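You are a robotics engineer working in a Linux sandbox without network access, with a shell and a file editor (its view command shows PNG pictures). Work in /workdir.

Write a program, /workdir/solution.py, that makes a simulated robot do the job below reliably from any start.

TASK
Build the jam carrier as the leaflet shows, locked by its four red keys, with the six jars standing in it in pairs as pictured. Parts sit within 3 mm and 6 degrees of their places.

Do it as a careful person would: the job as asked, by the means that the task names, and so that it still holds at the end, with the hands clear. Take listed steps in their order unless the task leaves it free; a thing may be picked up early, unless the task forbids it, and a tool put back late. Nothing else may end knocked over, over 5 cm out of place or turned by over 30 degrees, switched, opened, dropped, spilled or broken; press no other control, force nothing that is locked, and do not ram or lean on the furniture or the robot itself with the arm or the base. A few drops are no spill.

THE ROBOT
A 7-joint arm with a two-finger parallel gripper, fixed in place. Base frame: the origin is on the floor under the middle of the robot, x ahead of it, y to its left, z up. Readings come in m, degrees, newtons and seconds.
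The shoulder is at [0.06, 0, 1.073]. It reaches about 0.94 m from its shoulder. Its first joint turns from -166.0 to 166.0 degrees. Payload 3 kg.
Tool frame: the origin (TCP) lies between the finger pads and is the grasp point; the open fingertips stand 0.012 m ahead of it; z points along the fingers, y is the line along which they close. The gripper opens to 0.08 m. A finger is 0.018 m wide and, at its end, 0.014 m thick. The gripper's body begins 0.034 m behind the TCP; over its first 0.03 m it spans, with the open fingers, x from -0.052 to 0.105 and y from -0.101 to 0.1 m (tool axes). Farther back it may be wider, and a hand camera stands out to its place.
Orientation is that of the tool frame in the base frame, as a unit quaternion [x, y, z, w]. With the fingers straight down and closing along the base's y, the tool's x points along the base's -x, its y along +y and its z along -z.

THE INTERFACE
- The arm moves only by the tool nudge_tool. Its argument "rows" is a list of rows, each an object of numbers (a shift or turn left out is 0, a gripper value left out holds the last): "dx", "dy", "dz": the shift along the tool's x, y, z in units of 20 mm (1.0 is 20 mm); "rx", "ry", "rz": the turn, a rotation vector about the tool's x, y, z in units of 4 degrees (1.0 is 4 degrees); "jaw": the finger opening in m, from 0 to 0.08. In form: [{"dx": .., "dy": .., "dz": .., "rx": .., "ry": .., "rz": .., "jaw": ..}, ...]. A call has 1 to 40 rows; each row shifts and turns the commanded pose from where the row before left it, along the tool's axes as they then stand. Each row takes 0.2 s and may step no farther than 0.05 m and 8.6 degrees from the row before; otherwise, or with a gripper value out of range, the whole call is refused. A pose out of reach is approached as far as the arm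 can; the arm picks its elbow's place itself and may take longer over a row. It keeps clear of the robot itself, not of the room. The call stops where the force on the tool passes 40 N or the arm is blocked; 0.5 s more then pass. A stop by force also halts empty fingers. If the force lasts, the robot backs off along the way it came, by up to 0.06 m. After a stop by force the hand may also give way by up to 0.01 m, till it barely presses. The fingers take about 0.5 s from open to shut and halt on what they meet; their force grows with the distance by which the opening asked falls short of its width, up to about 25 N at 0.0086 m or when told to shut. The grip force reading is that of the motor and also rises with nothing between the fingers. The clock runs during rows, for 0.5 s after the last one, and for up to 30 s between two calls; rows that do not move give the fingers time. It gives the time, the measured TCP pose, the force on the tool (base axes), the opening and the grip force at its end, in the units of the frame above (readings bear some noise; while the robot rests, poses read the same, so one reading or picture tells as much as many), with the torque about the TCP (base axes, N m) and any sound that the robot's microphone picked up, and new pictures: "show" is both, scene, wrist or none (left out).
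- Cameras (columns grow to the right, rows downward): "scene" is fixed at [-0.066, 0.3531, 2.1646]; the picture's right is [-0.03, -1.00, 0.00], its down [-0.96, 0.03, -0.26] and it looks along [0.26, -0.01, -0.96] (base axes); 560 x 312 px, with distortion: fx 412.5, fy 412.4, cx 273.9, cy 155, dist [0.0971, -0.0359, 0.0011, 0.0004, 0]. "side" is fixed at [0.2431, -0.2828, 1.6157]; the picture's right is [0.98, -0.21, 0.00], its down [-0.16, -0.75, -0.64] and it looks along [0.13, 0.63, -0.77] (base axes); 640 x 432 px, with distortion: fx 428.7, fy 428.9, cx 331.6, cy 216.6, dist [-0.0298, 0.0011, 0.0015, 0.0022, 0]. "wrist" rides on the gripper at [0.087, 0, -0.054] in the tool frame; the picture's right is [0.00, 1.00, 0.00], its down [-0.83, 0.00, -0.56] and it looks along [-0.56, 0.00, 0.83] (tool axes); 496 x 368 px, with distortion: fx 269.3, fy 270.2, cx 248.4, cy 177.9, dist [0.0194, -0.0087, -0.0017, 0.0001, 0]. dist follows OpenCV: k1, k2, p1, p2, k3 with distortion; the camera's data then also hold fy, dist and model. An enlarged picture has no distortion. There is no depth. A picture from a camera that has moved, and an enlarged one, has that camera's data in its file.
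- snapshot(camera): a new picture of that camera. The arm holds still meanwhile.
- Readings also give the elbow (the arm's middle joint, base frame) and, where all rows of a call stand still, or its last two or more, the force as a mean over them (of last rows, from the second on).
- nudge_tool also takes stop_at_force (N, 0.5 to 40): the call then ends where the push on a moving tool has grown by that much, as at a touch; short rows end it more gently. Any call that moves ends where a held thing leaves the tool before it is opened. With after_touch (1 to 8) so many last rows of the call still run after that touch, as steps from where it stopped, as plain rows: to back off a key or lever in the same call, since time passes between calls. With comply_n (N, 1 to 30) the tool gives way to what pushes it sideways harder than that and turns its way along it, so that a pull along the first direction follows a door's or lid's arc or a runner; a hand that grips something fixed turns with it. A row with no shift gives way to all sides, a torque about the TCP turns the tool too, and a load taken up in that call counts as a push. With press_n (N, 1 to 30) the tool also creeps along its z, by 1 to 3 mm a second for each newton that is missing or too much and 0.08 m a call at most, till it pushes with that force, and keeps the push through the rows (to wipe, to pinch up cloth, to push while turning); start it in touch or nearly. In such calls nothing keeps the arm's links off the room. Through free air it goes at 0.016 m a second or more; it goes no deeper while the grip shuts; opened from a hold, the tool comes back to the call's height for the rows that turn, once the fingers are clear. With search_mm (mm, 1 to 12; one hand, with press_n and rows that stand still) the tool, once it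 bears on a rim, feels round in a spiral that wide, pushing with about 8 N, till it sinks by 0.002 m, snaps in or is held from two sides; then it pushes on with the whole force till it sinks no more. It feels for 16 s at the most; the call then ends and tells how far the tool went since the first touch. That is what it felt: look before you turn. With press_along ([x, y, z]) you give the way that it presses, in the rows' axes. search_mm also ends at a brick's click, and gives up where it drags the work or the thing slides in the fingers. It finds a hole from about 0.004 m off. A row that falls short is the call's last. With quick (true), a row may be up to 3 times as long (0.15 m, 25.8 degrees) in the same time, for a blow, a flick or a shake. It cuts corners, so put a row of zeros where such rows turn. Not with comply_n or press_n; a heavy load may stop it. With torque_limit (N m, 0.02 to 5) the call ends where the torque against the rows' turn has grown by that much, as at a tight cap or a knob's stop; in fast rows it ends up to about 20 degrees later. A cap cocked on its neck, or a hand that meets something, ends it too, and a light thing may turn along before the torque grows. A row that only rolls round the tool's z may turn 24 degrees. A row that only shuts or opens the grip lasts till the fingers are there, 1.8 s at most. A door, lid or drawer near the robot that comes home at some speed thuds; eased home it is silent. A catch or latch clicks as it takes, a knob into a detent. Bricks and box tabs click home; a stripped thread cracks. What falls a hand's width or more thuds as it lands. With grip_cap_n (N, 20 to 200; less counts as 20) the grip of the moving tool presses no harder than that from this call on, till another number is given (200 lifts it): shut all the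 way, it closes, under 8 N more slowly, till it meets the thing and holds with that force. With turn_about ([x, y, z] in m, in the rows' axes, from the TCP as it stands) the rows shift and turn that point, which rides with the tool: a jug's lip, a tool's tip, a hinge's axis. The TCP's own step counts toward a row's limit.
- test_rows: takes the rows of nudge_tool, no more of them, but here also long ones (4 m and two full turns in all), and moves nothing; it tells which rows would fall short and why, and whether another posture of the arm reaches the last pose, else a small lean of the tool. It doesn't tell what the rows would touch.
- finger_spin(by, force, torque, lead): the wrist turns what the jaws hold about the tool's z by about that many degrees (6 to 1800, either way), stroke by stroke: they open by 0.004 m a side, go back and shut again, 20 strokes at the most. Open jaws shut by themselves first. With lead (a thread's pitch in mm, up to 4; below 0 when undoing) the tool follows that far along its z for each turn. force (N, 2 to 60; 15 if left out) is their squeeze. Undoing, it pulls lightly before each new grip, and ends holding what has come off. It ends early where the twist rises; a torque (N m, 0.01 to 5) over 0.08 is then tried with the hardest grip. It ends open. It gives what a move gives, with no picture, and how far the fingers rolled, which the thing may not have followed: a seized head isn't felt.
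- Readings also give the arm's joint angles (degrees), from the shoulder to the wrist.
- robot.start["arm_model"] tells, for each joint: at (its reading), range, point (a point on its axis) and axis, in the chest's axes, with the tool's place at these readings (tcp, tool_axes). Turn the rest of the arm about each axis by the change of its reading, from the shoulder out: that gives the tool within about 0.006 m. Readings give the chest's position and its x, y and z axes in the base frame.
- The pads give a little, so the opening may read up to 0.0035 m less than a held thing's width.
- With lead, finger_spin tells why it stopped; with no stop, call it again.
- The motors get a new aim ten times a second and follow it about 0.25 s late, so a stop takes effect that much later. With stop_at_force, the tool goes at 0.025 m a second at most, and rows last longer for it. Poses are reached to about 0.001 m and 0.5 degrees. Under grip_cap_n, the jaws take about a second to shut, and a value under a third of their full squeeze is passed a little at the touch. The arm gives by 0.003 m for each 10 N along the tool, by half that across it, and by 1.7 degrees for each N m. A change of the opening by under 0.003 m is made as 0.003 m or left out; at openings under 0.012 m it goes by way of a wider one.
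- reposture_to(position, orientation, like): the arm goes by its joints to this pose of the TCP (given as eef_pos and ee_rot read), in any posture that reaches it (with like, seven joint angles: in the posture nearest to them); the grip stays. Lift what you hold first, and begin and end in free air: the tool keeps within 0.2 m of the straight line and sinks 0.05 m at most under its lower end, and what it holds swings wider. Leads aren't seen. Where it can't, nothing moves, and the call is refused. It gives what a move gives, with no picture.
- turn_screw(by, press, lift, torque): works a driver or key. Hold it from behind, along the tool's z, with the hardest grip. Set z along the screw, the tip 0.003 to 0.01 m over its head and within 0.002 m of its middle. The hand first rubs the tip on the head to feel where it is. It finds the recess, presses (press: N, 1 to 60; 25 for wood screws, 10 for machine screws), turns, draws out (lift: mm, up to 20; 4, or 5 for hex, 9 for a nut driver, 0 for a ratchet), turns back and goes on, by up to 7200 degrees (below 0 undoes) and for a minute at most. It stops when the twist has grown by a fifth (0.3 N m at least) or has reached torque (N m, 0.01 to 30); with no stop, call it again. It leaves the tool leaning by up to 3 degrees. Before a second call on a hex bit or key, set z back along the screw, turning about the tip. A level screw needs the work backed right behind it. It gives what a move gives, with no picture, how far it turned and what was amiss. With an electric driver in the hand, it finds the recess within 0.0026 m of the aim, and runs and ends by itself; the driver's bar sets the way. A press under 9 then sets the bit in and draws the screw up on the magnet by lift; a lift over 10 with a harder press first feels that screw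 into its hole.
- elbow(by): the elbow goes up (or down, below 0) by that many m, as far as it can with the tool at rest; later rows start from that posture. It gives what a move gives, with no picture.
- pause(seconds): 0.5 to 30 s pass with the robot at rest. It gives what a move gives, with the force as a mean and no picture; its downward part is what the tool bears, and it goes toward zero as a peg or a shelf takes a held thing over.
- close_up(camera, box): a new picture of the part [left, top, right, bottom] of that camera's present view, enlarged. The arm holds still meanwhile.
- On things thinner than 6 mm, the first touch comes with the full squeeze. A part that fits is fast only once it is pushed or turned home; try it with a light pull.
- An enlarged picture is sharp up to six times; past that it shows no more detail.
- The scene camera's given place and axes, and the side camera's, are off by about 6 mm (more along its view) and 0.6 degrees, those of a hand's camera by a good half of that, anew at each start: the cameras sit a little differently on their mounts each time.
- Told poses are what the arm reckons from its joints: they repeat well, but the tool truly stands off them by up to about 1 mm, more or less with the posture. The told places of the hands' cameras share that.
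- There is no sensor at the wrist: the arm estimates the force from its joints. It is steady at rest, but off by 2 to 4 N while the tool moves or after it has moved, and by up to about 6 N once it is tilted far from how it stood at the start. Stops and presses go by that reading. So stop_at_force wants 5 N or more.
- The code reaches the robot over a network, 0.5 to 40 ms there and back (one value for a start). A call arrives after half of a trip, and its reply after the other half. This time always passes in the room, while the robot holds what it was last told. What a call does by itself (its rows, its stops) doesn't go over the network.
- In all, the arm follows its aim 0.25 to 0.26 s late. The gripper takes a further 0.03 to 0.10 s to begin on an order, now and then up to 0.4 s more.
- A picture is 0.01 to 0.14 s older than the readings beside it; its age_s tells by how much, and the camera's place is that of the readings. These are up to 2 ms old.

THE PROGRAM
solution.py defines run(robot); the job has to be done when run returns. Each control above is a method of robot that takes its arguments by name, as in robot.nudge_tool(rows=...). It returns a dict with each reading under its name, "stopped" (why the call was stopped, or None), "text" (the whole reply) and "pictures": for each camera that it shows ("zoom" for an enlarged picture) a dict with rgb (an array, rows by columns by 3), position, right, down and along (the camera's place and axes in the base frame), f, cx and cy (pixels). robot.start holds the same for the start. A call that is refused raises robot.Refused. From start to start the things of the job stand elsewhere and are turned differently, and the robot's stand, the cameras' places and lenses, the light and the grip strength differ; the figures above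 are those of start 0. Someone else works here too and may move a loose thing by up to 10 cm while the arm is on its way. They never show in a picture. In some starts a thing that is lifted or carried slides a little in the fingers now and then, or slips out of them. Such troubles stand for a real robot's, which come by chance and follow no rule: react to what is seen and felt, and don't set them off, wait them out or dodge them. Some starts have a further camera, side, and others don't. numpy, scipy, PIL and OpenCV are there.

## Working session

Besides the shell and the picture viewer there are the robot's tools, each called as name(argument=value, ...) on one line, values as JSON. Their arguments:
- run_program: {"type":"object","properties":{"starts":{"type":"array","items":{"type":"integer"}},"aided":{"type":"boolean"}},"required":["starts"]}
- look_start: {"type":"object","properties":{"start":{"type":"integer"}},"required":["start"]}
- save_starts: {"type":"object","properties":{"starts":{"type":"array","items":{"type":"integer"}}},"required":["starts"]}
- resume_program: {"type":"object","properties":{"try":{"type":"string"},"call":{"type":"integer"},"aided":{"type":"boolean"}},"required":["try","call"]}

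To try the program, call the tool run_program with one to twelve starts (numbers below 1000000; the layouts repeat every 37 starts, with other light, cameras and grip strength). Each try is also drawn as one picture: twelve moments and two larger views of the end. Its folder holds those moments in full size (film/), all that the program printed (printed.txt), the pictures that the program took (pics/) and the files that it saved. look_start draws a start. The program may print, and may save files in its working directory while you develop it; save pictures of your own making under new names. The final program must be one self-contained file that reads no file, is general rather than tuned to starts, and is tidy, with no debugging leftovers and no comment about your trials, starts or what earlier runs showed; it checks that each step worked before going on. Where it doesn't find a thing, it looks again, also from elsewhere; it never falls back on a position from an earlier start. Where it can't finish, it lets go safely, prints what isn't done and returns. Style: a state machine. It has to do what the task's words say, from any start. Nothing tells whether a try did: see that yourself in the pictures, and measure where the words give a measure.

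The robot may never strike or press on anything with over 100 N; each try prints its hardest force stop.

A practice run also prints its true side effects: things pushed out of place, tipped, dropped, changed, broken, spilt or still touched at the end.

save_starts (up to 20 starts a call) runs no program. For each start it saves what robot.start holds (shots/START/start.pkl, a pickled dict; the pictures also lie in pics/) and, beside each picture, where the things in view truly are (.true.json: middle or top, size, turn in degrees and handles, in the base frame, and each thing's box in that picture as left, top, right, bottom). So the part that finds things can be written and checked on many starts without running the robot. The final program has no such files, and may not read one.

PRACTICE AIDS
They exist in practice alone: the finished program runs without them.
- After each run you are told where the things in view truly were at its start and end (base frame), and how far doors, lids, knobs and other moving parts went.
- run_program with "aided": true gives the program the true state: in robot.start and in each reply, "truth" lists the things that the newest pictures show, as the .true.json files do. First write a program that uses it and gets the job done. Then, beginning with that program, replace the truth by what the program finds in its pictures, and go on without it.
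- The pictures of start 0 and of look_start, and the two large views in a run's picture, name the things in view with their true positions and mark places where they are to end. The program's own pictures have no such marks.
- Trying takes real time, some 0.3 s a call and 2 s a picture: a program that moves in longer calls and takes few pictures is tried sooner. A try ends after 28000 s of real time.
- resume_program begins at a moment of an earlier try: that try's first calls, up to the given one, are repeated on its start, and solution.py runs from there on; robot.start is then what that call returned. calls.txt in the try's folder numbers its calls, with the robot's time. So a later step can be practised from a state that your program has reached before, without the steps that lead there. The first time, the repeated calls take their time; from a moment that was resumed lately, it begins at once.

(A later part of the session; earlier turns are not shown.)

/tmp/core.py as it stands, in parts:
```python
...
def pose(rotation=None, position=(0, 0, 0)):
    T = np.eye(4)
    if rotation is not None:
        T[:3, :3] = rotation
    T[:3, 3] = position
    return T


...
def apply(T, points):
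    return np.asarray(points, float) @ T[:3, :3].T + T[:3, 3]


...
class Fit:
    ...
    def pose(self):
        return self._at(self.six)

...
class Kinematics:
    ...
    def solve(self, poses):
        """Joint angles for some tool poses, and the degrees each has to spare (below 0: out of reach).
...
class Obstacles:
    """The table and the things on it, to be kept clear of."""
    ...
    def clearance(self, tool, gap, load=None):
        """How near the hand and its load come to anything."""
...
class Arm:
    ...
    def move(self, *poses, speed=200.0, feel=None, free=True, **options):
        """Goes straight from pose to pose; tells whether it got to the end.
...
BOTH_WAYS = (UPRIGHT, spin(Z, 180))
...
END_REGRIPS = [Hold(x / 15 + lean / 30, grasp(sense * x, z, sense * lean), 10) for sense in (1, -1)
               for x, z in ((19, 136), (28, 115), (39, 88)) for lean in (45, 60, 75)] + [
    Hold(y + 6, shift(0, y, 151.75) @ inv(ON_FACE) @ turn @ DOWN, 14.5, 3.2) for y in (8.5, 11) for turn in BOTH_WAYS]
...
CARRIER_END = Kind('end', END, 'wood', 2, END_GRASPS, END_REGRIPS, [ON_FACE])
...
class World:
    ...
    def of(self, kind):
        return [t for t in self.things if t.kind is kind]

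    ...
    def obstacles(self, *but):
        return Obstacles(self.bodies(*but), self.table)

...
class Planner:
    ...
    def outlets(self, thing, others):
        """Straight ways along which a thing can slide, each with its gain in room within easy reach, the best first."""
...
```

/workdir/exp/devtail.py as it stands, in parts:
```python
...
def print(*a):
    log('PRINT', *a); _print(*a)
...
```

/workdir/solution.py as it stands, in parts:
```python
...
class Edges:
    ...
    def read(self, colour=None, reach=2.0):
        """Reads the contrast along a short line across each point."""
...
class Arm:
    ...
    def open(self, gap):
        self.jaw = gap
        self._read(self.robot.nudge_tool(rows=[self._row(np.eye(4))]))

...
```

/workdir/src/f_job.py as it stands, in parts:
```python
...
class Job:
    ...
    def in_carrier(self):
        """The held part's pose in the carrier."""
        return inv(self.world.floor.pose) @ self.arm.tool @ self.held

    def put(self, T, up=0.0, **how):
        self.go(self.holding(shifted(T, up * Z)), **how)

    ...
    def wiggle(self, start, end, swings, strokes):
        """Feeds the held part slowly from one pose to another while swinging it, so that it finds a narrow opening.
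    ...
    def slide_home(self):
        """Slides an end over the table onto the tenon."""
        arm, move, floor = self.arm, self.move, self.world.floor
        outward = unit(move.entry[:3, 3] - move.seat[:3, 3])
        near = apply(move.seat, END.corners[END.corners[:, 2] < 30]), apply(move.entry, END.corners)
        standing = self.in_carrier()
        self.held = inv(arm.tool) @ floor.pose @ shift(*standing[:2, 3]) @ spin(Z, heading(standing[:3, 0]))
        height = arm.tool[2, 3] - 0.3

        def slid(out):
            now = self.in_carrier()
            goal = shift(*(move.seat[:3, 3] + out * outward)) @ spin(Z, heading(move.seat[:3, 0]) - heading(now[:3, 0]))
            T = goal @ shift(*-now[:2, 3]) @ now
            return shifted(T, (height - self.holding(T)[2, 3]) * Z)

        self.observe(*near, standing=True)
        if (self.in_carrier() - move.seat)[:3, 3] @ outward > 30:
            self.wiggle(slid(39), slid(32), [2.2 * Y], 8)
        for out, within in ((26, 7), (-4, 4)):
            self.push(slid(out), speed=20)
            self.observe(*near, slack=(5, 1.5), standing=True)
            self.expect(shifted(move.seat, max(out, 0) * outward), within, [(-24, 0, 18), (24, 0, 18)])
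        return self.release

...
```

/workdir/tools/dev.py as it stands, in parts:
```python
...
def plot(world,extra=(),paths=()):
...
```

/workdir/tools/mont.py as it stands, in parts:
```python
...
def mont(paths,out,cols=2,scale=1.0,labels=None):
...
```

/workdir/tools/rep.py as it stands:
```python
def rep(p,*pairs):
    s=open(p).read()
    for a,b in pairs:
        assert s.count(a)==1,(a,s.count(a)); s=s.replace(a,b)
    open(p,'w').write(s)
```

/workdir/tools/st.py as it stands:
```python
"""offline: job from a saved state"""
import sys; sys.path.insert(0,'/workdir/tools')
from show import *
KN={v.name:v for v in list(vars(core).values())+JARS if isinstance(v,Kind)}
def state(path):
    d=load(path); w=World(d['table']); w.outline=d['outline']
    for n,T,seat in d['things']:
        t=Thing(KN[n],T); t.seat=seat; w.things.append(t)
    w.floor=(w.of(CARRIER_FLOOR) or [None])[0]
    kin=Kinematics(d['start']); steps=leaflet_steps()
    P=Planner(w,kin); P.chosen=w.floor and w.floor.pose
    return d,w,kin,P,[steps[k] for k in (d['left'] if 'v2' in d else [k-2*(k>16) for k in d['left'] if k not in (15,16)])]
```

run_program(starts=[32,36,12,24,13])

```text
start 32: the program ran to its end; ended at 495 s after 325 calls; force stops 0; side effects: none; picture: runs/039_start32/film.png
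truly, at the start (base frame, m): carrier floor middle [0.504, 0.597, 0.752], turned -49.0 degrees; carrier end middle [0.325, 0.822, 0.827], turned -63.0 degrees; carrier side middle [0.143, 0.708, 0.771], turned -52.0 degrees; short divider middle [0.036, 0.715, 0.766], turned -52.0 degrees; carrier end middle [0.369, 0.845, 0.827], turned -63.0 degrees; carrier side middle [0.174, 0.732, 0.771], turned -52.0 degrees; short divider middle [0.122, 0.603, 0.766], turned -52.0 degrees; long divider middle [0.111, 0.683, 0.769], turned -52.0 degrees; handle bar middle [0.361, 0.467, 0.748], turned 95.0 degrees; wooden key middle [0.428, 0.35, 0.759], turned 102.0 degrees; wooden key middle [0.508, 0.311, 0.759], turned 6.0 degrees; wooden key middle [0.581, 0.155, 0.763], turned -35.0 degrees; wooden key middle [0.664, 0.126, 0.759], turned -1.0 degrees; damson jam jar middle [0.732, 0.341, 0.777], turned 170.0 degrees; damson jam jar middle [0.523, 0.385, 0.777], turned -38.0 degrees; quince jam jar middle [0.716, 0.208, 0.777], turned -36.0 degrees
truly, at the end (base frame, m): carrier floor middle [0.449, 0.557, 0.752], turned -39.0 degrees; carrier end middle [0.524, 0.497, 0.819], turned -128.0 degrees; carrier side middle [0.141, 0.71, 0.771], turned -53.0 degrees; short divider middle [0.036, 0.715, 0.766], turned -52.0 degrees; carrier end middle [0.375, 0.616, 0.819], turned -129.0 degrees; carrier side middle [0.174, 0.732, 0.771], turned -52.0 degrees; short divider middle [0.122, 0.603, 0.766], turned -52.0 degrees; long divider middle [0.111, 0.683, 0.769], turned -52.0 degrees; handle bar middle [0.6, 0.215, 0.748], turned 150.0 degrees; wooden key middle [0.534, 0.489, 0.763], turned 142.0 degrees; wooden key middle [0.508, 0.311, 0.759], turned 6.0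 degrees; wooden key middle [0.581, 0.155, 0.763], turned -35.0 degrees; wooden key middle [0.664, 0.126, 0.759], turned -1.0 degrees; damson jam jar middle [0.732, 0.341, 0.777], turned 170.0 degrees; damson jam jar middle [0.202, 0.514, 0.777], turned -54.0 degrees; quince jam jar middle [0.716, 0.208, 0.777], turned -36.0 degrees
steps left 14 troubles 1

start 36: the program ran to its end; ended at 347 s after 233 calls; force stops 0; side effects: none; picture: runs/039_start36/film.png
truly, at the start (base frame, m): carrier floor middle [0.358, 0.519, 0.752], turned 145.0 degrees; carrier end middle [0.187, 0.735, 0.827], turned -30.0 degrees; carrier side middle [0.057, 0.64, 0.771], turned -47.0 degrees; short divider middle [-0.05, 0.638, 0.766], turned -47.0 degrees; carrier end middle [0.212, 0.779, 0.827], turned -30.0 degrees; carrier side middle [0.087, 0.668, 0.771], turned -47.0 degrees; short divider middle [0.047, 0.534, 0.766], turned -47.0 degrees; long divider middle [0.028, 0.613, 0.769], turned -47.0 degrees; handle bar middle [0.413, 0.319, 0.748], turned -128.0 degrees; wooden key middle [0.364, 0.165, 0.748], turned -52.0 degrees; wooden key middle [0.442, 0.173, 0.763], turned -48.0 degrees; wooden key middle [0.476, 0.136, 0.763], turned -48.0 degrees; wooden key middle [0.473, 0.265, 0.759], turned 163.0 degrees; damson jam jar middle [0.611, 0.293, 0.777], turned -33.0 degrees; damson jam jar middle [0.526, 0.328, 0.777], turned 54.0 degrees; quince jam jar middle [0.697, 0.187, 0.777], turned -147.0 degrees
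truly, at the end (base frame, m): carrier floor middle [0.408, 0.566, 0.752], turned 154.0 degrees; carrier end middle [0.322, 0.607, 0.819], turned -116.0 degrees; carrier side middle [0.057, 0.64, 0.771], turned -47.0 degrees; short divider middle [-0.05, 0.638, 0.766], turned -47.0 degrees; carrier end middle [0.494, 0.525, 0.819], turned -116.0 degrees; carrier side middle [0.087, 0.668, 0.771], turned -47.0 degrees; short divider middle [0.047, 0.534, 0.766], turned -47.0 degrees; long divider middle [0.028, 0.613, 0.769], turned -47.0 degrees; handle bar middle [0.413, 0.319, 0.748], turned -128.0 degrees; wooden key middle [0.31, 0.613, 0.763], turned -27.0 degrees; wooden key middle [0.442, 0.173, 0.763], turned -48.0 degrees; wooden key middle [0.476, 0.136, 0.763], turned -48.0 degrees; wooden key middle [0.473, 0.265, 0.759], turned 163.0 degrees; damson jam jar middle [0.611, 0.293, 0.777], turned -33.0 degrees; damson jam jar middle [0.526, 0.328, 0.777], turned 54.0 degrees; quince jam jar middle [0.697, 0.187, 0.777], turned -147.0 degrees
steps left 14 troubles 0

start 12: the program ran to its end; ended at 445 s after 294 calls; force stops 0; side effects: none; picture: runs/039_start12/film.png
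truly, at the start (base frame, m): carrier floor middle [0.422, 0.559, 0.752], turned 147.0 degrees; carrier end middle [0.265, 0.756, 0.827], turned -38.0 degrees; carrier side middle [0.152, 0.701, 0.771], turned -45.0 degrees; short divider middle [0.045, 0.695, 0.766], turned -45.0 degrees; carrier end middle [0.295, 0.796, 0.827], turned -38.0 degrees; carrier side middle [0.18, 0.729, 0.771], turned -45.0 degrees; short divider middle [0.145, 0.594, 0.766], turned -45.0 degrees; long divider middle [0.124, 0.673, 0.769], turned -45.0 degrees; handle bar middle [0.325, 0.452, 0.748], turned -37.0 degrees; wooden key middle [0.482, 0.33, 0.759], turned 143.0 degrees; wooden key middle [0.628, 0.221, 0.759], turned -35.0 degrees; wooden key middle [0.518, 0.167, 0.759], turned -172.0 degrees; wooden key middle [0.595, 0.09, 0.759], turned 114.0 degrees; damson jam jar middle [0.76, 0.386, 0.777], turned -149.0 degrees; damson jam jar middle [0.598, 0.341, 0.777], turned 5.0 degrees; quince jam jar middle [0.739, 0.132, 0.777], turned -19.0 degrees
truly, at the end (base frame, m): carrier floor middle [0.555, 0.508, 0.752], turned 137.0 degrees; carrier end middle [0.624, 0.443, 0.819], turned -133.0 degrees; carrier side middle [0.152, 0.701, 0.771], turned -45.0 degrees; short divider middle [0.045, 0.695, 0.766], turned -45.0 degrees; carrier end middle [0.486, 0.574, 0.819], turned -133.0 degrees; carrier side middle [0.18, 0.729, 0.771], turned -45.0 degrees; short divider middle [0.145, 0.594, 0.766], turned -45.0 degrees; long divider middle [0.123, 0.673, 0.769], turned -45.0 degrees; handle bar middle [0.325, 0.452, 0.748], turned -37.0 degrees; wooden key middle [0.482, 0.33, 0.759], turned 143.0 degrees; wooden key middle [0.628, 0.221, 0.759], turned -35.0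 degrees; wooden key middle [0.634, 0.434, 0.763], turned -43.0 degrees; wooden key middle [0.595, 0.09, 0.759], turned 114.0 degrees; damson jam jar middle [0.76, 0.386, 0.777], turned -149.0 degrees; damson jam jar middle [0.675, 0.039, 0.777], turned -108.0 degrees; quince jam jar middle [0.739, 0.132, 0.777], turned -19.0 degrees
steps left 14 troubles 1

start 24: the program ran to its end; ended at 707 s after 289 calls; force stops 0; side effects: none; picture: runs/039_start24/film.png
truly, at the start (base frame, m): carrier floor middle [0.543, 0.445, 0.752], turned 32.0 degrees; carrier end middle [0.452, 0.723, 0.827], turned -63.0 degrees; carrier side middle [0.267, 0.558, 0.771], turned -41.0 degrees; short divider middle [0.161, 0.544, 0.766], turned -41.0 degrees; carrier end middle [0.496, 0.746, 0.827], turned -63.0 degrees; carrier side middle [0.293, 0.589, 0.771], turned -41.0 degrees; short divider middle [0.269, 0.451, 0.766], turned -41.0 degrees; long divider middle [0.241, 0.528, 0.769], turned -41.0 degrees; handle bar middle [0.436, 0.274, 0.748], turned -42.0 degrees; wooden key middle [0.697, 0.158, 0.759], turned -34.0 degrees; wooden key middle [0.635, 0.131, 0.763], turned -44.0 degrees; wooden key middle [0.651, 0.037, 0.759], turned 46.0 degrees; wooden key middle [0.845, 0.007, 0.759], turned -126.0 degrees; damson jam jar middle [0.876, 0.236, 0.777], turned -101.0 degrees; damson jam jar middle [0.659, 0.238, 0.777], turned 167.0 degrees; quince jam jar middle [0.81, 0.066, 0.777], turned 19.0 degrees
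truly, at the end (base frame, m): carrier floor middle [0.586, 0.415, 0.752], turned -48.0 degrees; carrier end middle [0.523, 0.487, 0.819], turned -138.0 degrees; carrier side middle [0.267, 0.558, 0.771], turned -41.0 degrees; short divider middle [0.161, 0.544, 0.766], turned -41.0 degrees; carrier end middle [0.749, 0.44, 0.756], turned -113.0 degrees; carrier side middle [0.293, 0.589, 0.771], turned -41.0 degrees; short divider middle [0.269, 0.451, 0.766], turned -41.0 degrees; long divider middle [0.241, 0.528, 0.769], turned -41.0 degrees; handle bar middle [0.436, 0.274, 0.748], turned -42.0 degrees; wooden key middle [0.697, 0.158, 0.759], turned -34.0 degrees; wooden key middle [0.635, 0.131, 0.763], turned -44.0 degrees; wooden key middle [0.651, 0.037, 0.759], turned 46.0 degrees; wooden key middle [0.845, 0.007, 0.759], turned -126.0 degrees; damson jam jar middle [0.876, 0.236, 0.777], turned -101.0 degrees; damson jam jar middle [0.35, 0.689, 0.777], turned -170.0 degrees; quince jam jar middle [0.81, 0.066, 0.777], turned 19.0 degrees
Stopped because no way is found to bring the end to its place. Not done: end, key, key, side, side, long divider, short divider, short divider, quince jar, quince jar, damson jar, damson jar, tomato jar, tomato jar, key, key, bar
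steps left 16 troubles 8

start 13: the program ran to its end; ended at 370 s after 234 calls; force stops 0; side effects: none; picture: runs/039_start13/film.png
truly, at the start (base frame, m): carrier floor middle [0.481, 0.481, 0.752], turned 66.0 degrees; carrier end middle [0.356, 0.686, 0.827], turned -41.0 degrees; carrier side middle [0.196, 0.583, 0.771], turned -48.0 degrees; short divider middle [0.089, 0.582, 0.766], turned -48.0 degrees; carrier end middle [0.389, 0.723, 0.827], turned -41.0 degrees; carrier side middle [0.225, 0.61, 0.771], turned -48.0 degrees; short divider middle [0.184, 0.477, 0.766], turned -48.0 degrees; long divider middle [0.166, 0.556, 0.769], turned -48.0 degrees; handle bar middle [0.37, 0.332, 0.748], turned -40.0 degrees; wooden key middle [0.552, 0.239, 0.759], turned 172.0 degrees; wooden key middle [0.501, 0.22, 0.759], turned -49.0 degrees; wooden key middle [0.612, 0.081, 0.763], turned -45.0 degrees; wooden key middle [0.683, 0.048, 0.763], turned -45.0 degrees; damson jam jar middle [0.697, 0.262, 0.777], turned 12.0 degrees; damson jam jar middle [0.559, 0.316, 0.777], turned 31.0 degrees; quince jam jar middle [0.717, -0.022, 0.777], turned 93.0 degrees
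truly, at the end (base frame, m): carrier floor middle [0.523, 0.472, 0.752], turned 145.0 degrees; carrier end middle [0.601, 0.418, 0.819], turned 55.0 degrees; carrier side middle [0.196, 0.583, 0.771], turned -48.0 degrees; short divider middle [0.089, 0.582, 0.766], turned -48.0 degrees; carrier end middle [0.445, 0.527, 0.819], turned 55.0 degrees; carrier side middle [0.225, 0.61, 0.771], turned -48.0 degrees; short divider middle [0.184, 0.477, 0.766], turned -48.0 degrees; long divider middle [0.166, 0.556, 0.769], turned -48.0 degrees; handle bar middle [0.37, 0.332, 0.748], turned -40.0 degrees; wooden key middle [0.612, 0.41, 0.763], turned -36.0 degrees; wooden key middle [0.501, 0.22, 0.759], turned -49.0 degrees; wooden key middle [0.612, 0.081, 0.763], turned -45.0 degrees; wooden key middle [0.683, 0.048, 0.763], turned -45.0 degrees; damson jam jar middle [0.697, 0.262, 0.777], turned 12.0 degrees; damson jam jar middle [0.774, 0.164, 0.777], turned -113.0 degrees; quince jam jar middle [0.717, -0.022, 0.777], turned 93.0 degrees
steps left 14 troubles 0
```

```bash
cd /workdir; for s in 32 36 12 24 13; do echo "#### $s"; grep -h "TROUBLE\|INJECT\|off site\|expect\|== drag\|== set_down end\|FOUND\|RESULT\|STOP\|SOUND\|== rake\|touch_down" runs/039_start$s/log.txt | cut -c1-150; done
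```

```text
#### 32
FOUND key [9, 10] (array([426.2, 349.9, 759.8]), 'up', array([0., 0., 1.]))
FOUND key [11, 12] (array([506.7, 311.6, 759.7]), 'up', array([-0., 0., 1.]))
FOUND key [13, 14] (array([663.2, 127.8, 759.3]), 'up', array([0., 0., 1.]))
== drag floor call 98 t 187.1 cpu 93 mb 314 q [70. 64. -34. 76. 39. 52. 75.]
expect 7.0 of 7.0 [-6.9 0.7 1.1 -0. 0.3 0.2]
expect 0.8 of 4.0 [-0. 0.2 0.8 -0.1 0.4 -0.1]
RESULT end True [0.3 0.2 1.2 -0. -0.1 -0.] sup 0.75 n 209
== set_down end call 159 t 267.6 cpu 99 mb 314 q [84. 33. -11. 101. -34. 94. -34.]
STOP nudge_tool stopped in row 6: the force on the tool changed by as much as was asked; the commanded pose now lies on the row's line, as far along a
move touch_down False err [0.4 0.5 4.7] ang 0.40 F [1.5 -1.7 1.4] gap 10.0
INJECT end lowest 47 in carrier [126.2 19.8 127.5] gap 0.0
TROUBLE let go on purpose call 181 pic 59
FOUND end [60, 61, 62] (array([253.1, 624.9, 790.8]), 'up', array([0.3, -0.9, 0.3]))
FOUND end [63, 64] (array([252.8, 624.7, 791.6]), 'up', array([-0.3, 0.9, 0.3]))
== set_down end call 227 t 371.8 cpu 134 mb 314 q [75. 11. -0. 153. -134. 79. -101.]
STOP nudge_tool stopped in row 6: the force on the tool changed by as much as was asked; the commanded pose now lies on the row's line, as far along a
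move touch_down False err [0.4 -1. 4.1] ang 0.22 F [2.6 1.1 3.9] gap 13.8
expect 3.3 of 7.0 [3.1 0.5 1. 0.1 0.1 -0.]
expect 1.1 of 4.0 [-0.6 -0.3 0.6 0.1 -0.2 -0.4]
RESULT end True [0.4 -0.3 0.9 0.2 0. -0.1] sup 0.75 n 211
off site [-7.3 2. 0.8]
== drag floor call 280 t 438.5 cpu 137 mb 314 q [52. 38. 15. 92. -12. 52. -160.]
expect 0.6 of 4.5 [0.1 -0.3 0.4 -0. 0.1 -0.]
RESULT key True [-1. -0.4 0.5 -0.5 2.3 0.8] sup 0.63 n 99
#### 36
FOUND key [9, 10] (array([363.9, 164.9, 748.1]), 'up', array([-1., 0., -0.]))
FOUND key [11, 12] (array([473.1, 265.3, 758.9]), 'up', array([0., 0., 1.]))
== drag floor call 50 t 121.3 cpu 86 mb 313 q [74. 41. -3. 109. 3. 30. 104.]
expect 1.6 of 7.0 [-1.4 -0.3 0.8 0. 0.2 -0.1]
expect 1.3 of 4.0 [0.7 0.5 0.6 0. 0.4 -0.5]
RESULT end True [-0.2 0.5 0.9 -0.2 -0.1 -0.1] sup 0.73 n 208
expect 0.6 of 7.0 [0.4 -0. 0.4 -0. -0.1 -0.2]
expect 0.7 of 4.0 [-0.4 -0. 0.2 0. -0.5 -0.3]
RESULT end True [0.6 -0.5 1.4 0.1 0.2 0.1] sup 0.67 n 211
off site [-2.1 -0.4 1.1]
== drag floor call 147 t 242.4 cpu 92 mb 313 q [45. 36. 4. 95. -3. 50. -14.]
FOUND key [59, 60] (array([649.3, 65.1, 748.1]), 'up', array([-1., -0., -0.]))
expect 0.5 of 4.5 [0.1 -0.4 0.2 -0.2 0. -0.3]
RESULT key True [0.6 0.6 -0.7 0.4 0.3 -0.3] sup 0.56 n 94
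#### 12
FOUND key [9, 10] (array([482.3, 329.9, 758.6]), 'up', array([0., 0., 1.]))
FOUND key [11, 12] (array([594.6, 89.9, 759.4]), 'up', array([0., -0., 1.]))
FOUND key [13, 14] (array([518.1, 166.8, 759.1]), 'up', array([0., -0., 1.]))
FOUND key [15, 16] (array([628.2, 221.3, 759.1]), 'up', array([-0., 0., 1.]))
STOP nudge_tool stopped in row 4: the force on the tool changed by as much as was asked; the commanded pose now lies on the row's line, as far along a
== drag floor call 84 t 163.0 cpu 71 mb 316 q [34. 49. 15. 94. -18. 38. -89.]
INJECT end lowest 53 in carrier [196. 4.6 134.2] gap 0.0
TROUBLE let go on purpose call 109 pic 38
FOUND end [39, 40] (array([330.7, 588. , 755.7]), 'up', array([-0.1, 1. , -0.1]))
FOUND end [41, 42] (array([331.1, 588.2, 756.2]), 'up', array([-0.1, 1. , -0.1]))
== set_down end call 143 t 261.3 cpu 97 mb 316 q [46. 55. -2. 76. 81. 103. -42.]
STOP nudge_tool stopped in row 6: the force on the tool changed by as much as was asked; the commanded pose now lies on the row's line, as far along a
move touch_down False err [-0. 0.3 4.1] ang 0.44 F [-3.2 3.3 1.1] gap 14.1
expect 4.3 of 7.0 [-4.1 0. 0.1 0. -0.1 -0.3]
expect 1.3 of 4.0 [0.9 -0.5 0.3 -0.1 0.2 -0.5]
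RESULT end True [-0.4 -0.3 0.8 -0.1 -0.1 0.2] sup 0.76 n 207
expect 3.1 of 7.0 [2.8 1.2 0.7 -0.1 -0.4 0.]
expect 1.7 of 4.0 [-0.6 0.9 0.6 -0.2 -1.1 -0.6]
RESULT end True [0.8 -0.1 0.6 0.1 -0. 0.1] sup 0.76 n 207
off site [1.1 1.3 0.2]
== drag floor call 239 t 381.5 cpu 103 mb 316 q [46. 41. 10. 85. -8. 54. 13.]
expect 0.7 of 4.5 [-0.5 0.1 0.4 -0.1 0.4 0.2]
RESULT key True [-1.3 -0.1 0.7 -0.3 2.2 0.1] sup 0.76 n 99
#### 24
FOUND key [9, 10] (array([696.7, 158.2, 759.2]), 'up', array([0., -0., 1.]))
FOUND key [11, 12] (array([650.8, 38. , 759.1]), 'up', array([-0., -0., 1.]))
FOUND key [13, 14] (array([844.9, 7.8, 759.2]), 'up', array([0., 0., 1.]))
== drag floor call 57 t 120.6 cpu 80 mb 318 q [41. 65. -0. 63. 0. 53. 9.]
expect 2.9 of 7.0 [-2. -1.6 1.2 -0.1 -0. -0.1]
expect 1.4 of 4.0 [0.5 0.7 0.9 -0. 0.2 -0.5]
RESULT end True [-0.2 0.3 0.1 0. -0. 0.] sup 0.68 n 206
INJECT end lowest 49 in carrier [12.3 98.8 137.2] gap 0.0
TROUBLE let go on purpose call 121 pic 41
FOUND end [42, 43] (array([722.6, 480.1, 755.4]), 'up', array([-0.1, 1. , -0.1]))
FOUND end [44, 45] (array([722.6, 479.4, 756.]), 'up', array([-0.1, 1. , -0.1]))
== rake end call 146 t 256.5 cpu 113 mb 318 q [2. 74. 49. 69. -55. 35. -185.]
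STOP nudge_tool stopped in row 6: the force on the tool changed by as much as was asked; the commanded pose now lies on the row's line, as far along a
FOUND end [51, 52] (array([735.1, 456.9, 755.7]), 'up', array([-0.1, 1. , -0.1]))
FOUND end [53, 54] (array([735.2, 456.8, 756.]), 'up', array([-0.1, 1. , -0.1]))
== rake end call 171 t 322.4 cpu 144 mb 318 q [19. 61. 19. 74. -37. 25. -154.]
STOP nudge_tool stopped in row 5: the force on the tool changed by as much as was asked; the commanded pose now lies on the row's line, as far along a
FOUND end [60, 61] (array([748.6, 439.6, 755.7]), 'up', array([-0.1, 1. , -0.1]))
FOUND end [62, 63] (array([748.6, 439.9, 755.9]), 'up', array([0.1, -1. , -0.1]))
TROUBLE no way is found to bring the end to its place call 189 pic 65
FOUND end [66, 67] (array([748.6, 439.5, 756.3]), 'up', array([-0.1, 1. , -0.1]))
FOUND end [68, 69] (array([748.4, 440.1, 756.1]), 'up', array([-0.1, 1. , -0.1]))
TROUBLE no way is found to bring the end to its place call 203 pic 71
FOUND end [72, 73] (array([748.3, 439.6, 755.6]), 'up', array([-0.1, 1. , -0.1]))
FOUND end [74, 75] (array([748.8, 440.2, 755.5]), 'up', array([0.1, -1. , -0.1]))
TROUBLE no way is found to bring the end to its place call 217 pic 77
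FOUND end [78, 79] (array([748.5, 439.4, 756.]), 'up', array([-0.1, 1. , -0.1]))
FOUND end [80, 81] (array([748.4, 439.6, 755.7]), 'up', array([-0.1, 1. , -0.1]))
TROUBLE no way is found to bring the end to its place call 231 pic 83
FOUND end [84, 85] (array([748.8, 439.7, 755.6]), 'up', array([-0.1, 1. , -0.1]))
FOUND end [86, 87] (array([748.5, 439.7, 755.9]), 'up', array([-0.1, 1. , -0.1]))
TROUBLE no way is found to bring the end to its place call 245 pic 89
FOUND end [90, 91] (array([748.6, 439.2, 756.6]), 'up', array([-0.1, 1. , -0.1]))
FOUND end [92, 93] (array([748.3, 439.4, 756.7]), 'up', array([-0.1, 1. , -0.1]))
TROUBLE no way is found to bring the end to its place call 259 pic 95
FOUND end [96, 97] (array([748.3, 439.9, 755.6]), 'up', array([-0.1, 1. , -0.1]))
FOUND end [98, 99] (array([748.5, 439.9, 755.9]), 'up', array([-0.1, 1. , -0.1]))
TROUBLE no way is found to bring the end to its place call 273 pic 101
FOUND end [102, 103] (array([748.3, 439.4, 756.]), 'up', array([-0.2, 1. , -0.1]))
FOUND end [104, 105] (array([748.9, 439.7, 755.8]), 'up', array([0.1, -1. , -0.1]))
#### 13
FOUND key [9, 10] (array([552.1, 238.5, 758.8]), 'up', array([0., -0., 1.]))
FOUND key [11, 12] (array([501.3, 219.8, 759.1]), 'up', array([-0., -0., 1.]))
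FOUND key [13, 14] (array([683.2, 47.6, 763.4]), 'up', array([-0., 0., 1.]))
== drag floor call 73 t 161.7 cpu 107 mb 413 q [46. 32. -0. 128. 1. 20. -21.]
expect 1.9 of 7.0 [-1.9 0.2 0.3 -0. 0.4 -0.1]
expect 1.8 of 4.0 [1.2 0.1 0.4 -0.1 0.6 -0.8]
RESULT end True [-1.8 0.6 0.4 -0. 0.1 -0.2] sup 0.73 n 210
expect 3.4 of 7.0 [3.4 0.4 0.2 -0.1 -0. -0.1]
expect 0.8 of 4.0 [-0.3 -0.7 0.2 -0.1 -0.2 -0.3]
RESULT end True [-0.1 0.1 0.8 -0.1 0.1 0.] sup 0.75 n 208
off site [3.7 -0.1 0.1]
== drag floor call 163 t 279.5 cpu 113 mb 413 q [20. 38. 20. 92. -15. 52. -190.]
expect 0.9 of 4.5 [0.5 0.5 -0.4 0.1 -0.1 -0.2]
RESULT key True [-0.7 -0.1 0.3 -0.1 -0.1 -1.] sup 0.65 n 99
```

View /workdir/runs/039_start24/film.png

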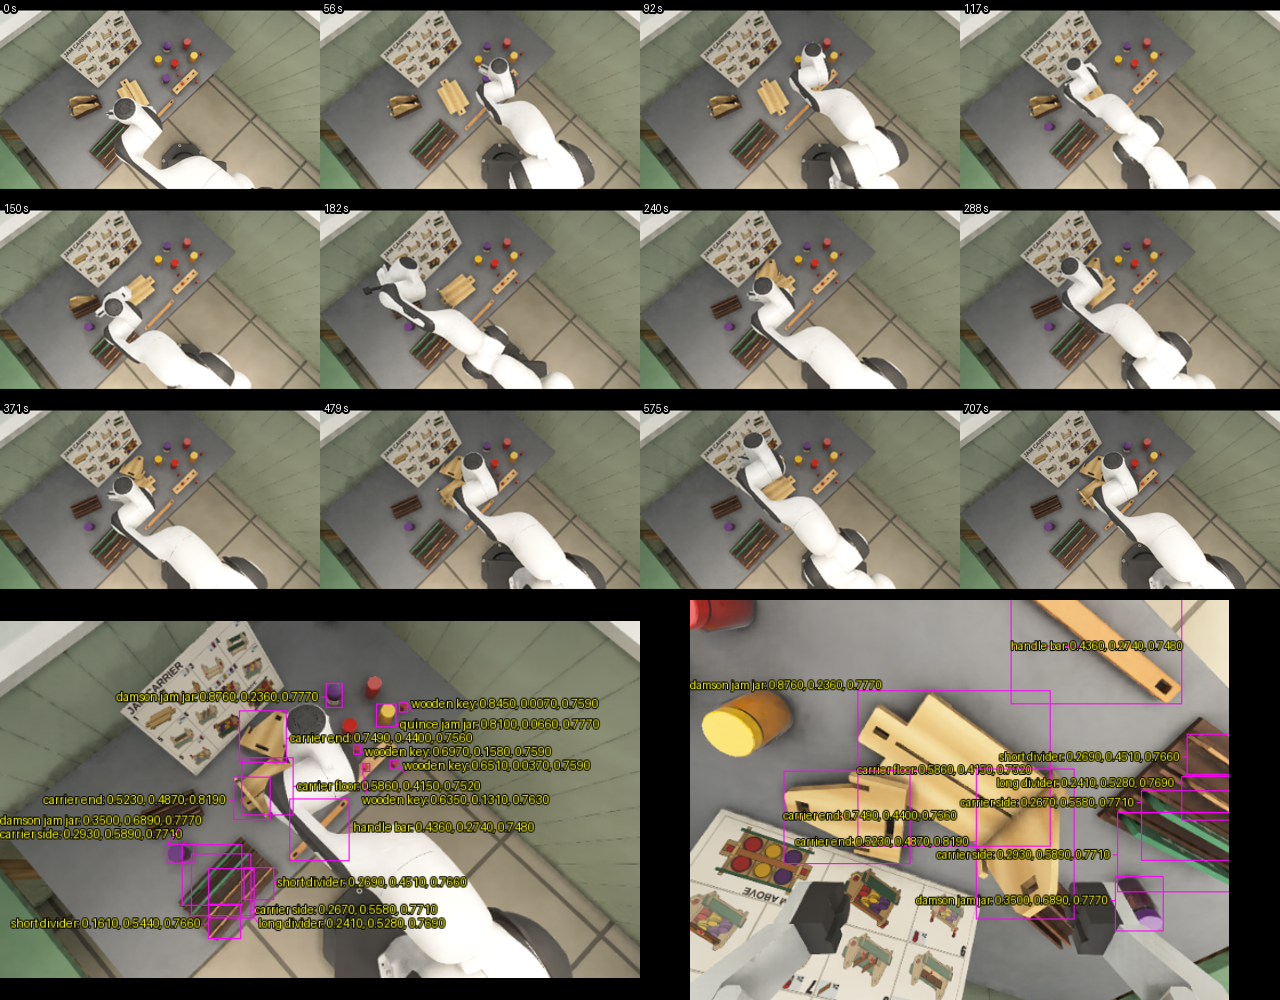

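```bash
cd /workdir && awk '/== slide_on/{c++} c==1' runs/039_start32/log.txt | sed -n 1,24p | cut -c1-170; echo; awk '/== slide_home/{c++} c==1' runs/039_start12/log.txt | sed -n 1,14p | cut -c1-170;  echo; awk '/== slide_home/{c++} c==2' runs/039_start13/log.txt | sed -n 1,14p | cut -c1-170; ls runs/039_start24/state*
```

```text
== slide_on end call 125 t 217.9 cpu 95 mb 314 q [44. 24. 2. 118. 19. 8. -25.]
fit see_held END [43] six [-0. -0. 0. -0. 0.2 0.] sup 0.88 n 176
fit see_carrier group [43] six [-0.1 0.5 0. 0. -0. 0.1] sup 0.90 n 77
move push True err [-0.6 -0.1 1.1] ang 0.15 F [-1.5 -0.2 3.1] gap 10.0 part-seat [-47.5 -0.1 0.1 0. -0. -0.1]
closed 10.0 F [0. -0.4 1.3]
== slide_home end call 131 t 224.1 cpu 95 mb 314 q [42. 30. 4. 118. 20. 3. -26.]
fit see_held END [44] six [1.3 0.1 0.1 -0.3 0. -0.] sup 0.92 n 180
fit see_carrier group [44] six [0.2 -0.6 -0.5 0. -0. -0.1] sup 0.81 n 139
move go True err [-0.8 0.5 0.2] ang 0.05 F [-0.6 0.4 1.6] gap 10.0 part-seat [-39.8 0.5 0.6 -0. 0.3 -0.1]
move go True err [-0.7 0.9 0.3] ang 0.14 F [-0.1 0.7 2.3] gap 10.0 part-seat [-33. 1. 0.7 0. 0.4 0.]
move push True err [0.2 0.9 0.9] ang 0.15 F [-0.8 0.9 1.8] gap 10.0 part-seat [-25.6 0.7 1.3 -0. 0.3 0.1]
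fit see_held END [45] six [0.1 -0. 0. -0. 0. 0.] sup 0.92 n 177
fit see_carrier group [45] six [7.2 -0.3 -0.4 0. 0. -0.] sup 0.94 n 129
expect 7.0 of 7.0 [-6.9 0.7 1.1 -0. 0.3 0.2]
move push True err [-0.5 0.3 0.5] ang 0.12 F [-0.8 0.2 2.2] gap 10.0 part-seat [3.2 0.2 0.7 -0.1 0.4 -0.]
fit see_held END [46] six [0.3 -0. 0. -0. 0. 0.] sup 0.89 n 180
fit see_carrier group [46] six [3.3 -0.2 -0.4 0. 0. 0.1] sup 0.92 n 146
expect 0.8 of 4.0 [-0. 0.2 0.8 -0.1 0.4 -0.1]
== release end call 138 t 236.0 cpu 96 mb 314 q [53. 29. -2. 119. 18. 2. -18.]
== verify end call 142 t 239.5 cpu 96 mb 314 q [59. 17. -10. 120. 12. 14. -12.]
fit see_carrier group [48, 49, 47] six [0. 0.3 -0.2 0.1 -0. 0.] sup 0.79 n 484
fit measure END [48, 49] six [-0.2 0.3 1.2 0.1 -0. -0.] sup 0.75 n 209
RESULT end True [0.3 0.2 1.2 -0. -0.1 -0.] sup 0.75 n 209
== choose left 16 call 147 t 245.7 cpu 96 mb 314 q [56. 16. -13. 107. 4. 58. -47.]

== slide_home end call 173 t 294.0 cpu 99 mb 316 q [39. 42. -4. 84. 4. 55. -193.]
fit see_held END [56] six [0.4 0.1 0.3 -0.2 -0. 0.] sup 0.93 n 185
fit see_carrier group [56] six [0.3 0. -0.3 -0. -0. -0.] sup 0.89 n 217
move go True err [0.6 -0.4 0.3] ang 0.01 F [-1.4 1.3 -0.8] gap 9.9 part-seat [-38.4 -0.4 0.1 0. -0.2 -0.]
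move go True err [-1.2 -0.9 0.3] ang 0.01 F [-1.6 -0.5 -0.8] gap 9.9 part-seat [-33.2 -0.9 0.1 0. -0.2 -0.]
move push True err [-1.2 -0.3 0.2] ang 0.01 F [-2.7 -0.2 -0.1] gap 9.9 part-seat [-27.2 -0.3 0. 0. -0.2 -0.]
fit see_held END [57] six [0. 0.1 0.2 0.1 -0. -0.2] sup 0.93 n 186
fit see_carrier group [57] six [2.8 -0.2 -0.3 0. -0. 0.1] sup 0.87 n 208
expect 4.3 of 7.0 [-4.1 0. 0.1 0. -0.1 -0.3]
move push True err [-0.7 -0.6 0.5] ang 0.30 F [-3.3 0.1 0.5] gap 9.9 part-seat [2.9 -0.7 0.4 -0. 0. -0.3]
fit see_held END [58] six [0.1 0.3 0.1 0.1 0. -0.3] sup 0.90 n 188
fit see_carrier group [58] six [1.7 -0.3 -0.1 0. -0. -0.1] sup 0.76 n 220
expect 1.3 of 4.0 [0.9 -0.5 0.3 -0.1 0.2 -0.5]
== release end call 181 t 309.2 cpu 99 mb 316 q [42. 40. -3. 86. 2. 53. -188.]

== slide_home end call 139 t 248.7 cpu 111 mb 413 q [49. 36. 9. 93. -6. 62. 5.]
fit see_held END [49] six [-0.1 -0. 0.1 -0. -0. 0.] sup 0.92 n 169
fit see_carrier group [49] six [0.1 0.4 -0.6 -0. -0. -0.1] sup 0.86 n 259
move go True err [0. -0.4 0.3] ang 0.12 F [0.4 -1.8 1.3] gap 10.0 part-seat [38.9 -0.7 0.4 -0.1 0.1 -0.]
move go True err [0.2 -0.1 0.4] ang 0.13 F [-0.6 -1.5 1.1] gap 10.0 part-seat [32.1 -0.4 0.5 -0.1 0.1 0.1]
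move push True err [-0. 0.2 0.4] ang 0.06 F [0. 0.3 1.8] gap 10.0 part-seat [26. 0.2 0.5 -0.1 0.1 0.1]
fit see_held END [50] six [0. 0.1 0.2 0. -0. -0.1] sup 0.93 n 172
fit see_carrier group [50] six [-3.3 -0.2 -0. -0. 0. -0.] sup 0.80 n 260
expect 3.4 of 7.0 [3.4 0.4 0.2 -0.1 -0. -0.1]
move push True err [-0.2 -0.7 0.2] ang 0.23 F [-0.1 -2.1 3.2] gap 10.0 part-seat [-3.9 -0.6 -0. -0. -0.1 -0.2]
fit see_held END [51] six [0. 0.2 0.2 0.1 -0. -0.3] sup 0.88 n 171
fit see_carrier group [51] six [-3.4 0.3 -0.2 0. -0. -0.1] sup 0.84 n 283
expect 0.8 of 4.0 [-0.3 -0.7 0.2 -0.1 -0.2 -0.3]
== release end call 146 t 260.2 cpu 111 mb 413 q [45. 36. 8. 92. -6. 62. -0.]
runs/039_start24/state_0030.pkl
runs/039_start24/state_0049.pkl
runs/039_start24/state_0067.pkl
runs/039_start24/state_0102.pkl
runs/039_start24/state_0139.pkl
runs/039_start24/state_0165.pkl
runs/039_start24/state_0189.pkl
runs/039_start24/state_0203.pkl
runs/039_start24/state_0217.pkl
runs/039_start24/state_0231.pkl
runs/039_start24/state_0245.pkl
runs/039_start24/state_0259.pkl
runs/039_start24/state_0273.pkl
runs/039_start24/state_0287.pkl
runs/039_start24/state_end.pkl
```

```bash
cd /workdir && cat > /tmp/e3.py <<'EOF'
import sys; sys.path.insert(0,'/workdir/tools')
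from rep import rep
rep('src/f_job.py',
("""        if (self.in_carrier() - move.seat)[:3, 3] @ outward > 30:
            self.wiggle(slid(39), slid(32), [2.2 * Y], 8)
        for out, within in ((26, 7), (-4, 4)):
""","""        self.put(slid(40), speed=20, free=False)
        if self.troubles:
            self.wiggle(slid(39), slid(34), [2 * Y], 8)
        for out, within in ((24, 9), (-4, 4)):
"""),
('''        """Slides an end over the table onto the tenon."""''','''        """Slides an end over the table onto the tenon; after trouble it feels sideways for the tenon's tip."""'''))
EOF
python /tmp/e3.py
cat > /tmp/r24.py <<'EOF'
import sys; sys.path.insert(0,'/workdir/tools')
from st import *
np.set_printoptions(precision=1,suppress=True,linewidth=220)
d,w,K,P,steps=state('runs/039_start24/state_0189.pkl')
th=[t for t in w.of(CARRIER_END) if t.seat is None][0]
print(th.middle,th.pose[:3,:3].round(2),'top',apply(th.pose,(0,0,152)),'r',np.linalg.norm((apply(th.pose,(0,0,152))-K.shoulder)[:2]))
others=w.obstacles(th); P.site=w.floor.pose
for g,way in P.outlets(th,others)[:15]: print('%.1f'%g,way)
for h in END_REGRIPS[-4:]:
    for turn in BOTH_WAYS:
        T=th.pose@turn@h.pose
        print(T[:3,3],T[:3,2].round(2),K.solve([T])[1],sorted((round(float(Obstacles([(t.shape,t.pose)],-999).clearance(T,17.7)),1),t.kind.name) for t in w.things)[:2],'table %.1f'%Obstacles([],w.table).clearance(T,17.7))
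mont([plot(w,[],[])],'pics/m.png',1,1.6)
EOF
OMP_NUM_THREADS=1 python /tmp/r24.py
```

```text
[748.6 439.9 755.9] [[-0.4 -0.1  0.9]
 [-0.9 -0.1 -0.4]
 [ 0.1 -1.  -0.1]] top [814.5 410.5 748.7] r 858.8444207711461
2.3 [-19.2  16.1   0. ]
-2.0 [ 12.5 -21.7   0. ]
-10.4 [ 19.2 -16.1   0. ]
-14.9 [-12.5  21.7   0. ]
-28.7 [ 25.  -43.3   0. ]
-29.0 [23.5 -8.6  0. ]
-31.7 [ 38.3 -32.1   0. ]
-49.9 [ 37.5 -65.    0. ]
-53.5 [ 57.5 -48.2   0. ]
[813.  409.8 740.3] [0.1 0.1 1. ] [-99.] [(1.2, 'end'), (30.0, 'bar')] table -246.4
[815.6 411.5 757. ] [-0.1 -0.1 -1. ] [-99.] [(1.2, 'end'), (11.6, 'quince jar')] table 2.2
[813.  409.8 740.3] [0.1 0.1 1. ] [-99.] [(1.2, 'end'), (23.0, 'quince jar')] table -246.4
[815.6 411.5 757. ] [-0.1 -0.1 -1. ] [-99.] [(-11.4, 'leaflet'), (1.2, 'end')] table 2.2
[812.6 409.5 737.9] [0.1 0.1 1. ] [-99.] [(1.2, 'end'), (30.0, 'bar')] table -248.9
[816.  411.7 759.5] [-0.1 -0.1 -1. ] [-99.] [(1.2, 'end'), (13.0, 'quince jar')] table 4.6
[812.6 409.5 737.9] [0.1 0.1 1. ] [-99.] [(1.2, 'end'), (25.4, 'quince jar')] table -248.9
[816.  411.7 759.5] [-0.1 -0.1 -1. ] [-99.] [(-11.8, 'leaflet'), (1.2, 'end')] table 4.6
```

View /workdir/pics/m.png

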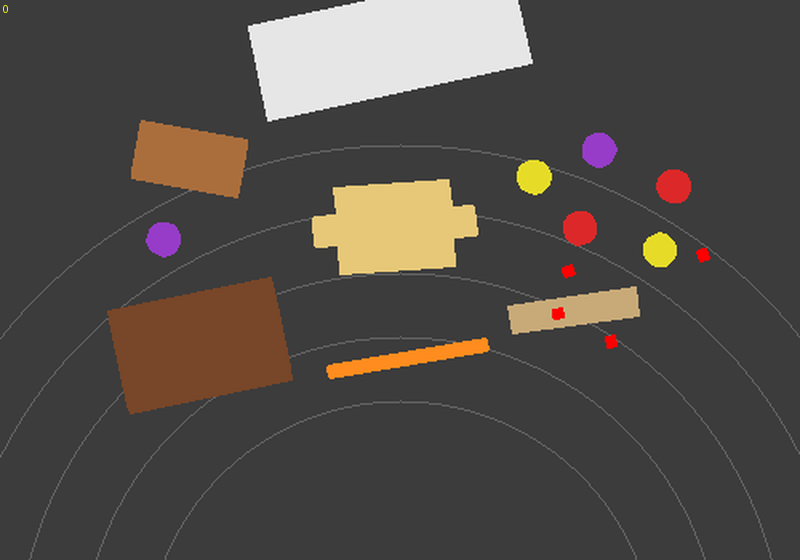

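```bash
cd /workdir && python tools/build.py final && python -c "import runpy; runpy.run_path('solution.py')" && rm -rf /tmp/src_040 && cp -r src /tmp/src_040 && md5sum solution.py && awk '{ if (length($0)>m) m=length($0) } END {print "longest", m, "lines", NR}' solution.py && grep -n "print(\|open(\|pickle\|truth" solution.py | grep -v "arm.open\|def open" ; python - <<'EOF'
import re,collections
s=open('/workdir/solution.py').read()
c=collections.Counter(re.findall(r'[A-Za-z_]\w*',s))
print([n for n in re.findall(r'^\s*(?:def|class) (\w+)',s,re.M)+re.findall(r'^([A-Z_]+) =',s,re.M) if c[n]<2])
EOF
diff /tmp/src_038/f_job.py src/f_job.py
```

```text
dd0f2d0c1ff9a6499a33a5946292628d  solution.py
longest 138 lines 2527
2426:                print(f'The {thing.kind.name} does not look as if it is in its place.')
2521:        print(f'Stopped because {self.troubles[-1]}. Not done:', ', '.join(left) or 'the last look')
[]
70a71,75
>     def touch_down(self, tool):
>         """Lowers the hand to about a pose, until it or what it holds only just rests on what is below."""
>         self.arm.move(shifted(tool, -4 * Z), speed=15, feel=6, free=False)
>         self.go(shifted(self.arm.tool, 0.5 * Z), free=False)
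> 
147,148c152,153
<     def see_held(self, picture):
<         """Finds how the part sits in the fingers, where it can shift and pivot; tells whether it is seen there."""
---
>     def see_held(self, picture, standing=False):
>         """Finds how the part sits in the fingers, where it can shift and pivot unless it stands; tells whether it is seen there."""
150c155
<         fits = []
---
>         guess, fits = tool @ self.held, []
151a157
>             slack = (2 + shifts, 0.2, 0.3, 0.2, 0.03, 0.2) if standing else (shifts, 0.2, shifts, 0.2, pivot, 0.2)
153,154c159,160
<                 fits.append(Fit(thing.sight, tool @ self.held, [picture], (shifts, 0.2, shifts, 0.2, pivot, 0.2), tool,
<                                 self.world.bodies(thing), None if thing.kind in JARS else thing.kind.colour))
---
>                 fits.append(Fit(thing.sight, guess, [picture], slack, guess if standing else tool, self.world.bodies(thing),
>                                 None if thing.kind in JARS else thing.kind.colour))
160c166
<     def observe(self, *places, slack=(1.5, 1.5)):
---
>     def observe(self, *places, slack=(1.5, 1.5), standing=False):
165c171
<         if not self.see_held(picture):
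---
>         if not self.see_held(picture, standing):
317,318c323
<             arm.move(shifted(goal, -4 * Z), speed=15, feel=6, free=False)
<             self.go(shifted(arm.tool, 0.5 * Z), free=False)
---
>             self.touch_down(goal)
364c369
<         """Slides the floor over the table to the site."""
---
>         """Slides the floor over the table to the site, with what is built on it."""
376c381,384
<         arm.move(shifted(tool, -0.5 * Z), speed=12, feel=8, free=False)
---
>         if thing.kind is CARRIER_END:
>             self.touch_down(tool)
>         else:
>             arm.move(shifted(tool, -0.5 * Z), speed=12, feel=8, free=False)
428c436
<         """Slides an end over the table onto the tenon."""
---
>         """Slides an end over the table onto the tenon; after trouble it feels sideways for the tenon's tip."""
436c444
<         def slide(out, **how):
---
>         def slid(out):
439,440c447,448
<             tool = floor.pose @ goal @ shift(*-now[:2, 3]) @ inv(floor.pose) @ arm.tool
<             arm.move(shifted(tool, (height - tool[2, 3]) * Z), free=False, speed=20, **how)
---
>             T = goal @ shift(*-now[:2, 3]) @ now
>             return shifted(T, (height - self.holding(T)[2, 3]) * Z)
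442,446c450,456
<         self.observe(*near)
<         slide(40)
<         for out, within in ((24, 8), (-4, 4)):
<             slide(out, feel=8)
<             self.observe(*near, slack=(5, 1.5))
---
>         self.observe(*near, standing=True)
>         self.put(slid(40), speed=20, free=False)
>         if self.troubles:
>             self.wiggle(slid(39), slid(34), [2 * Y], 8)
>         for out, within in ((24, 9), (-4, 4)):
>             self.push(slid(out), speed=20)
>             self.observe(*near, slack=(5, 1.5), standing=True)
```

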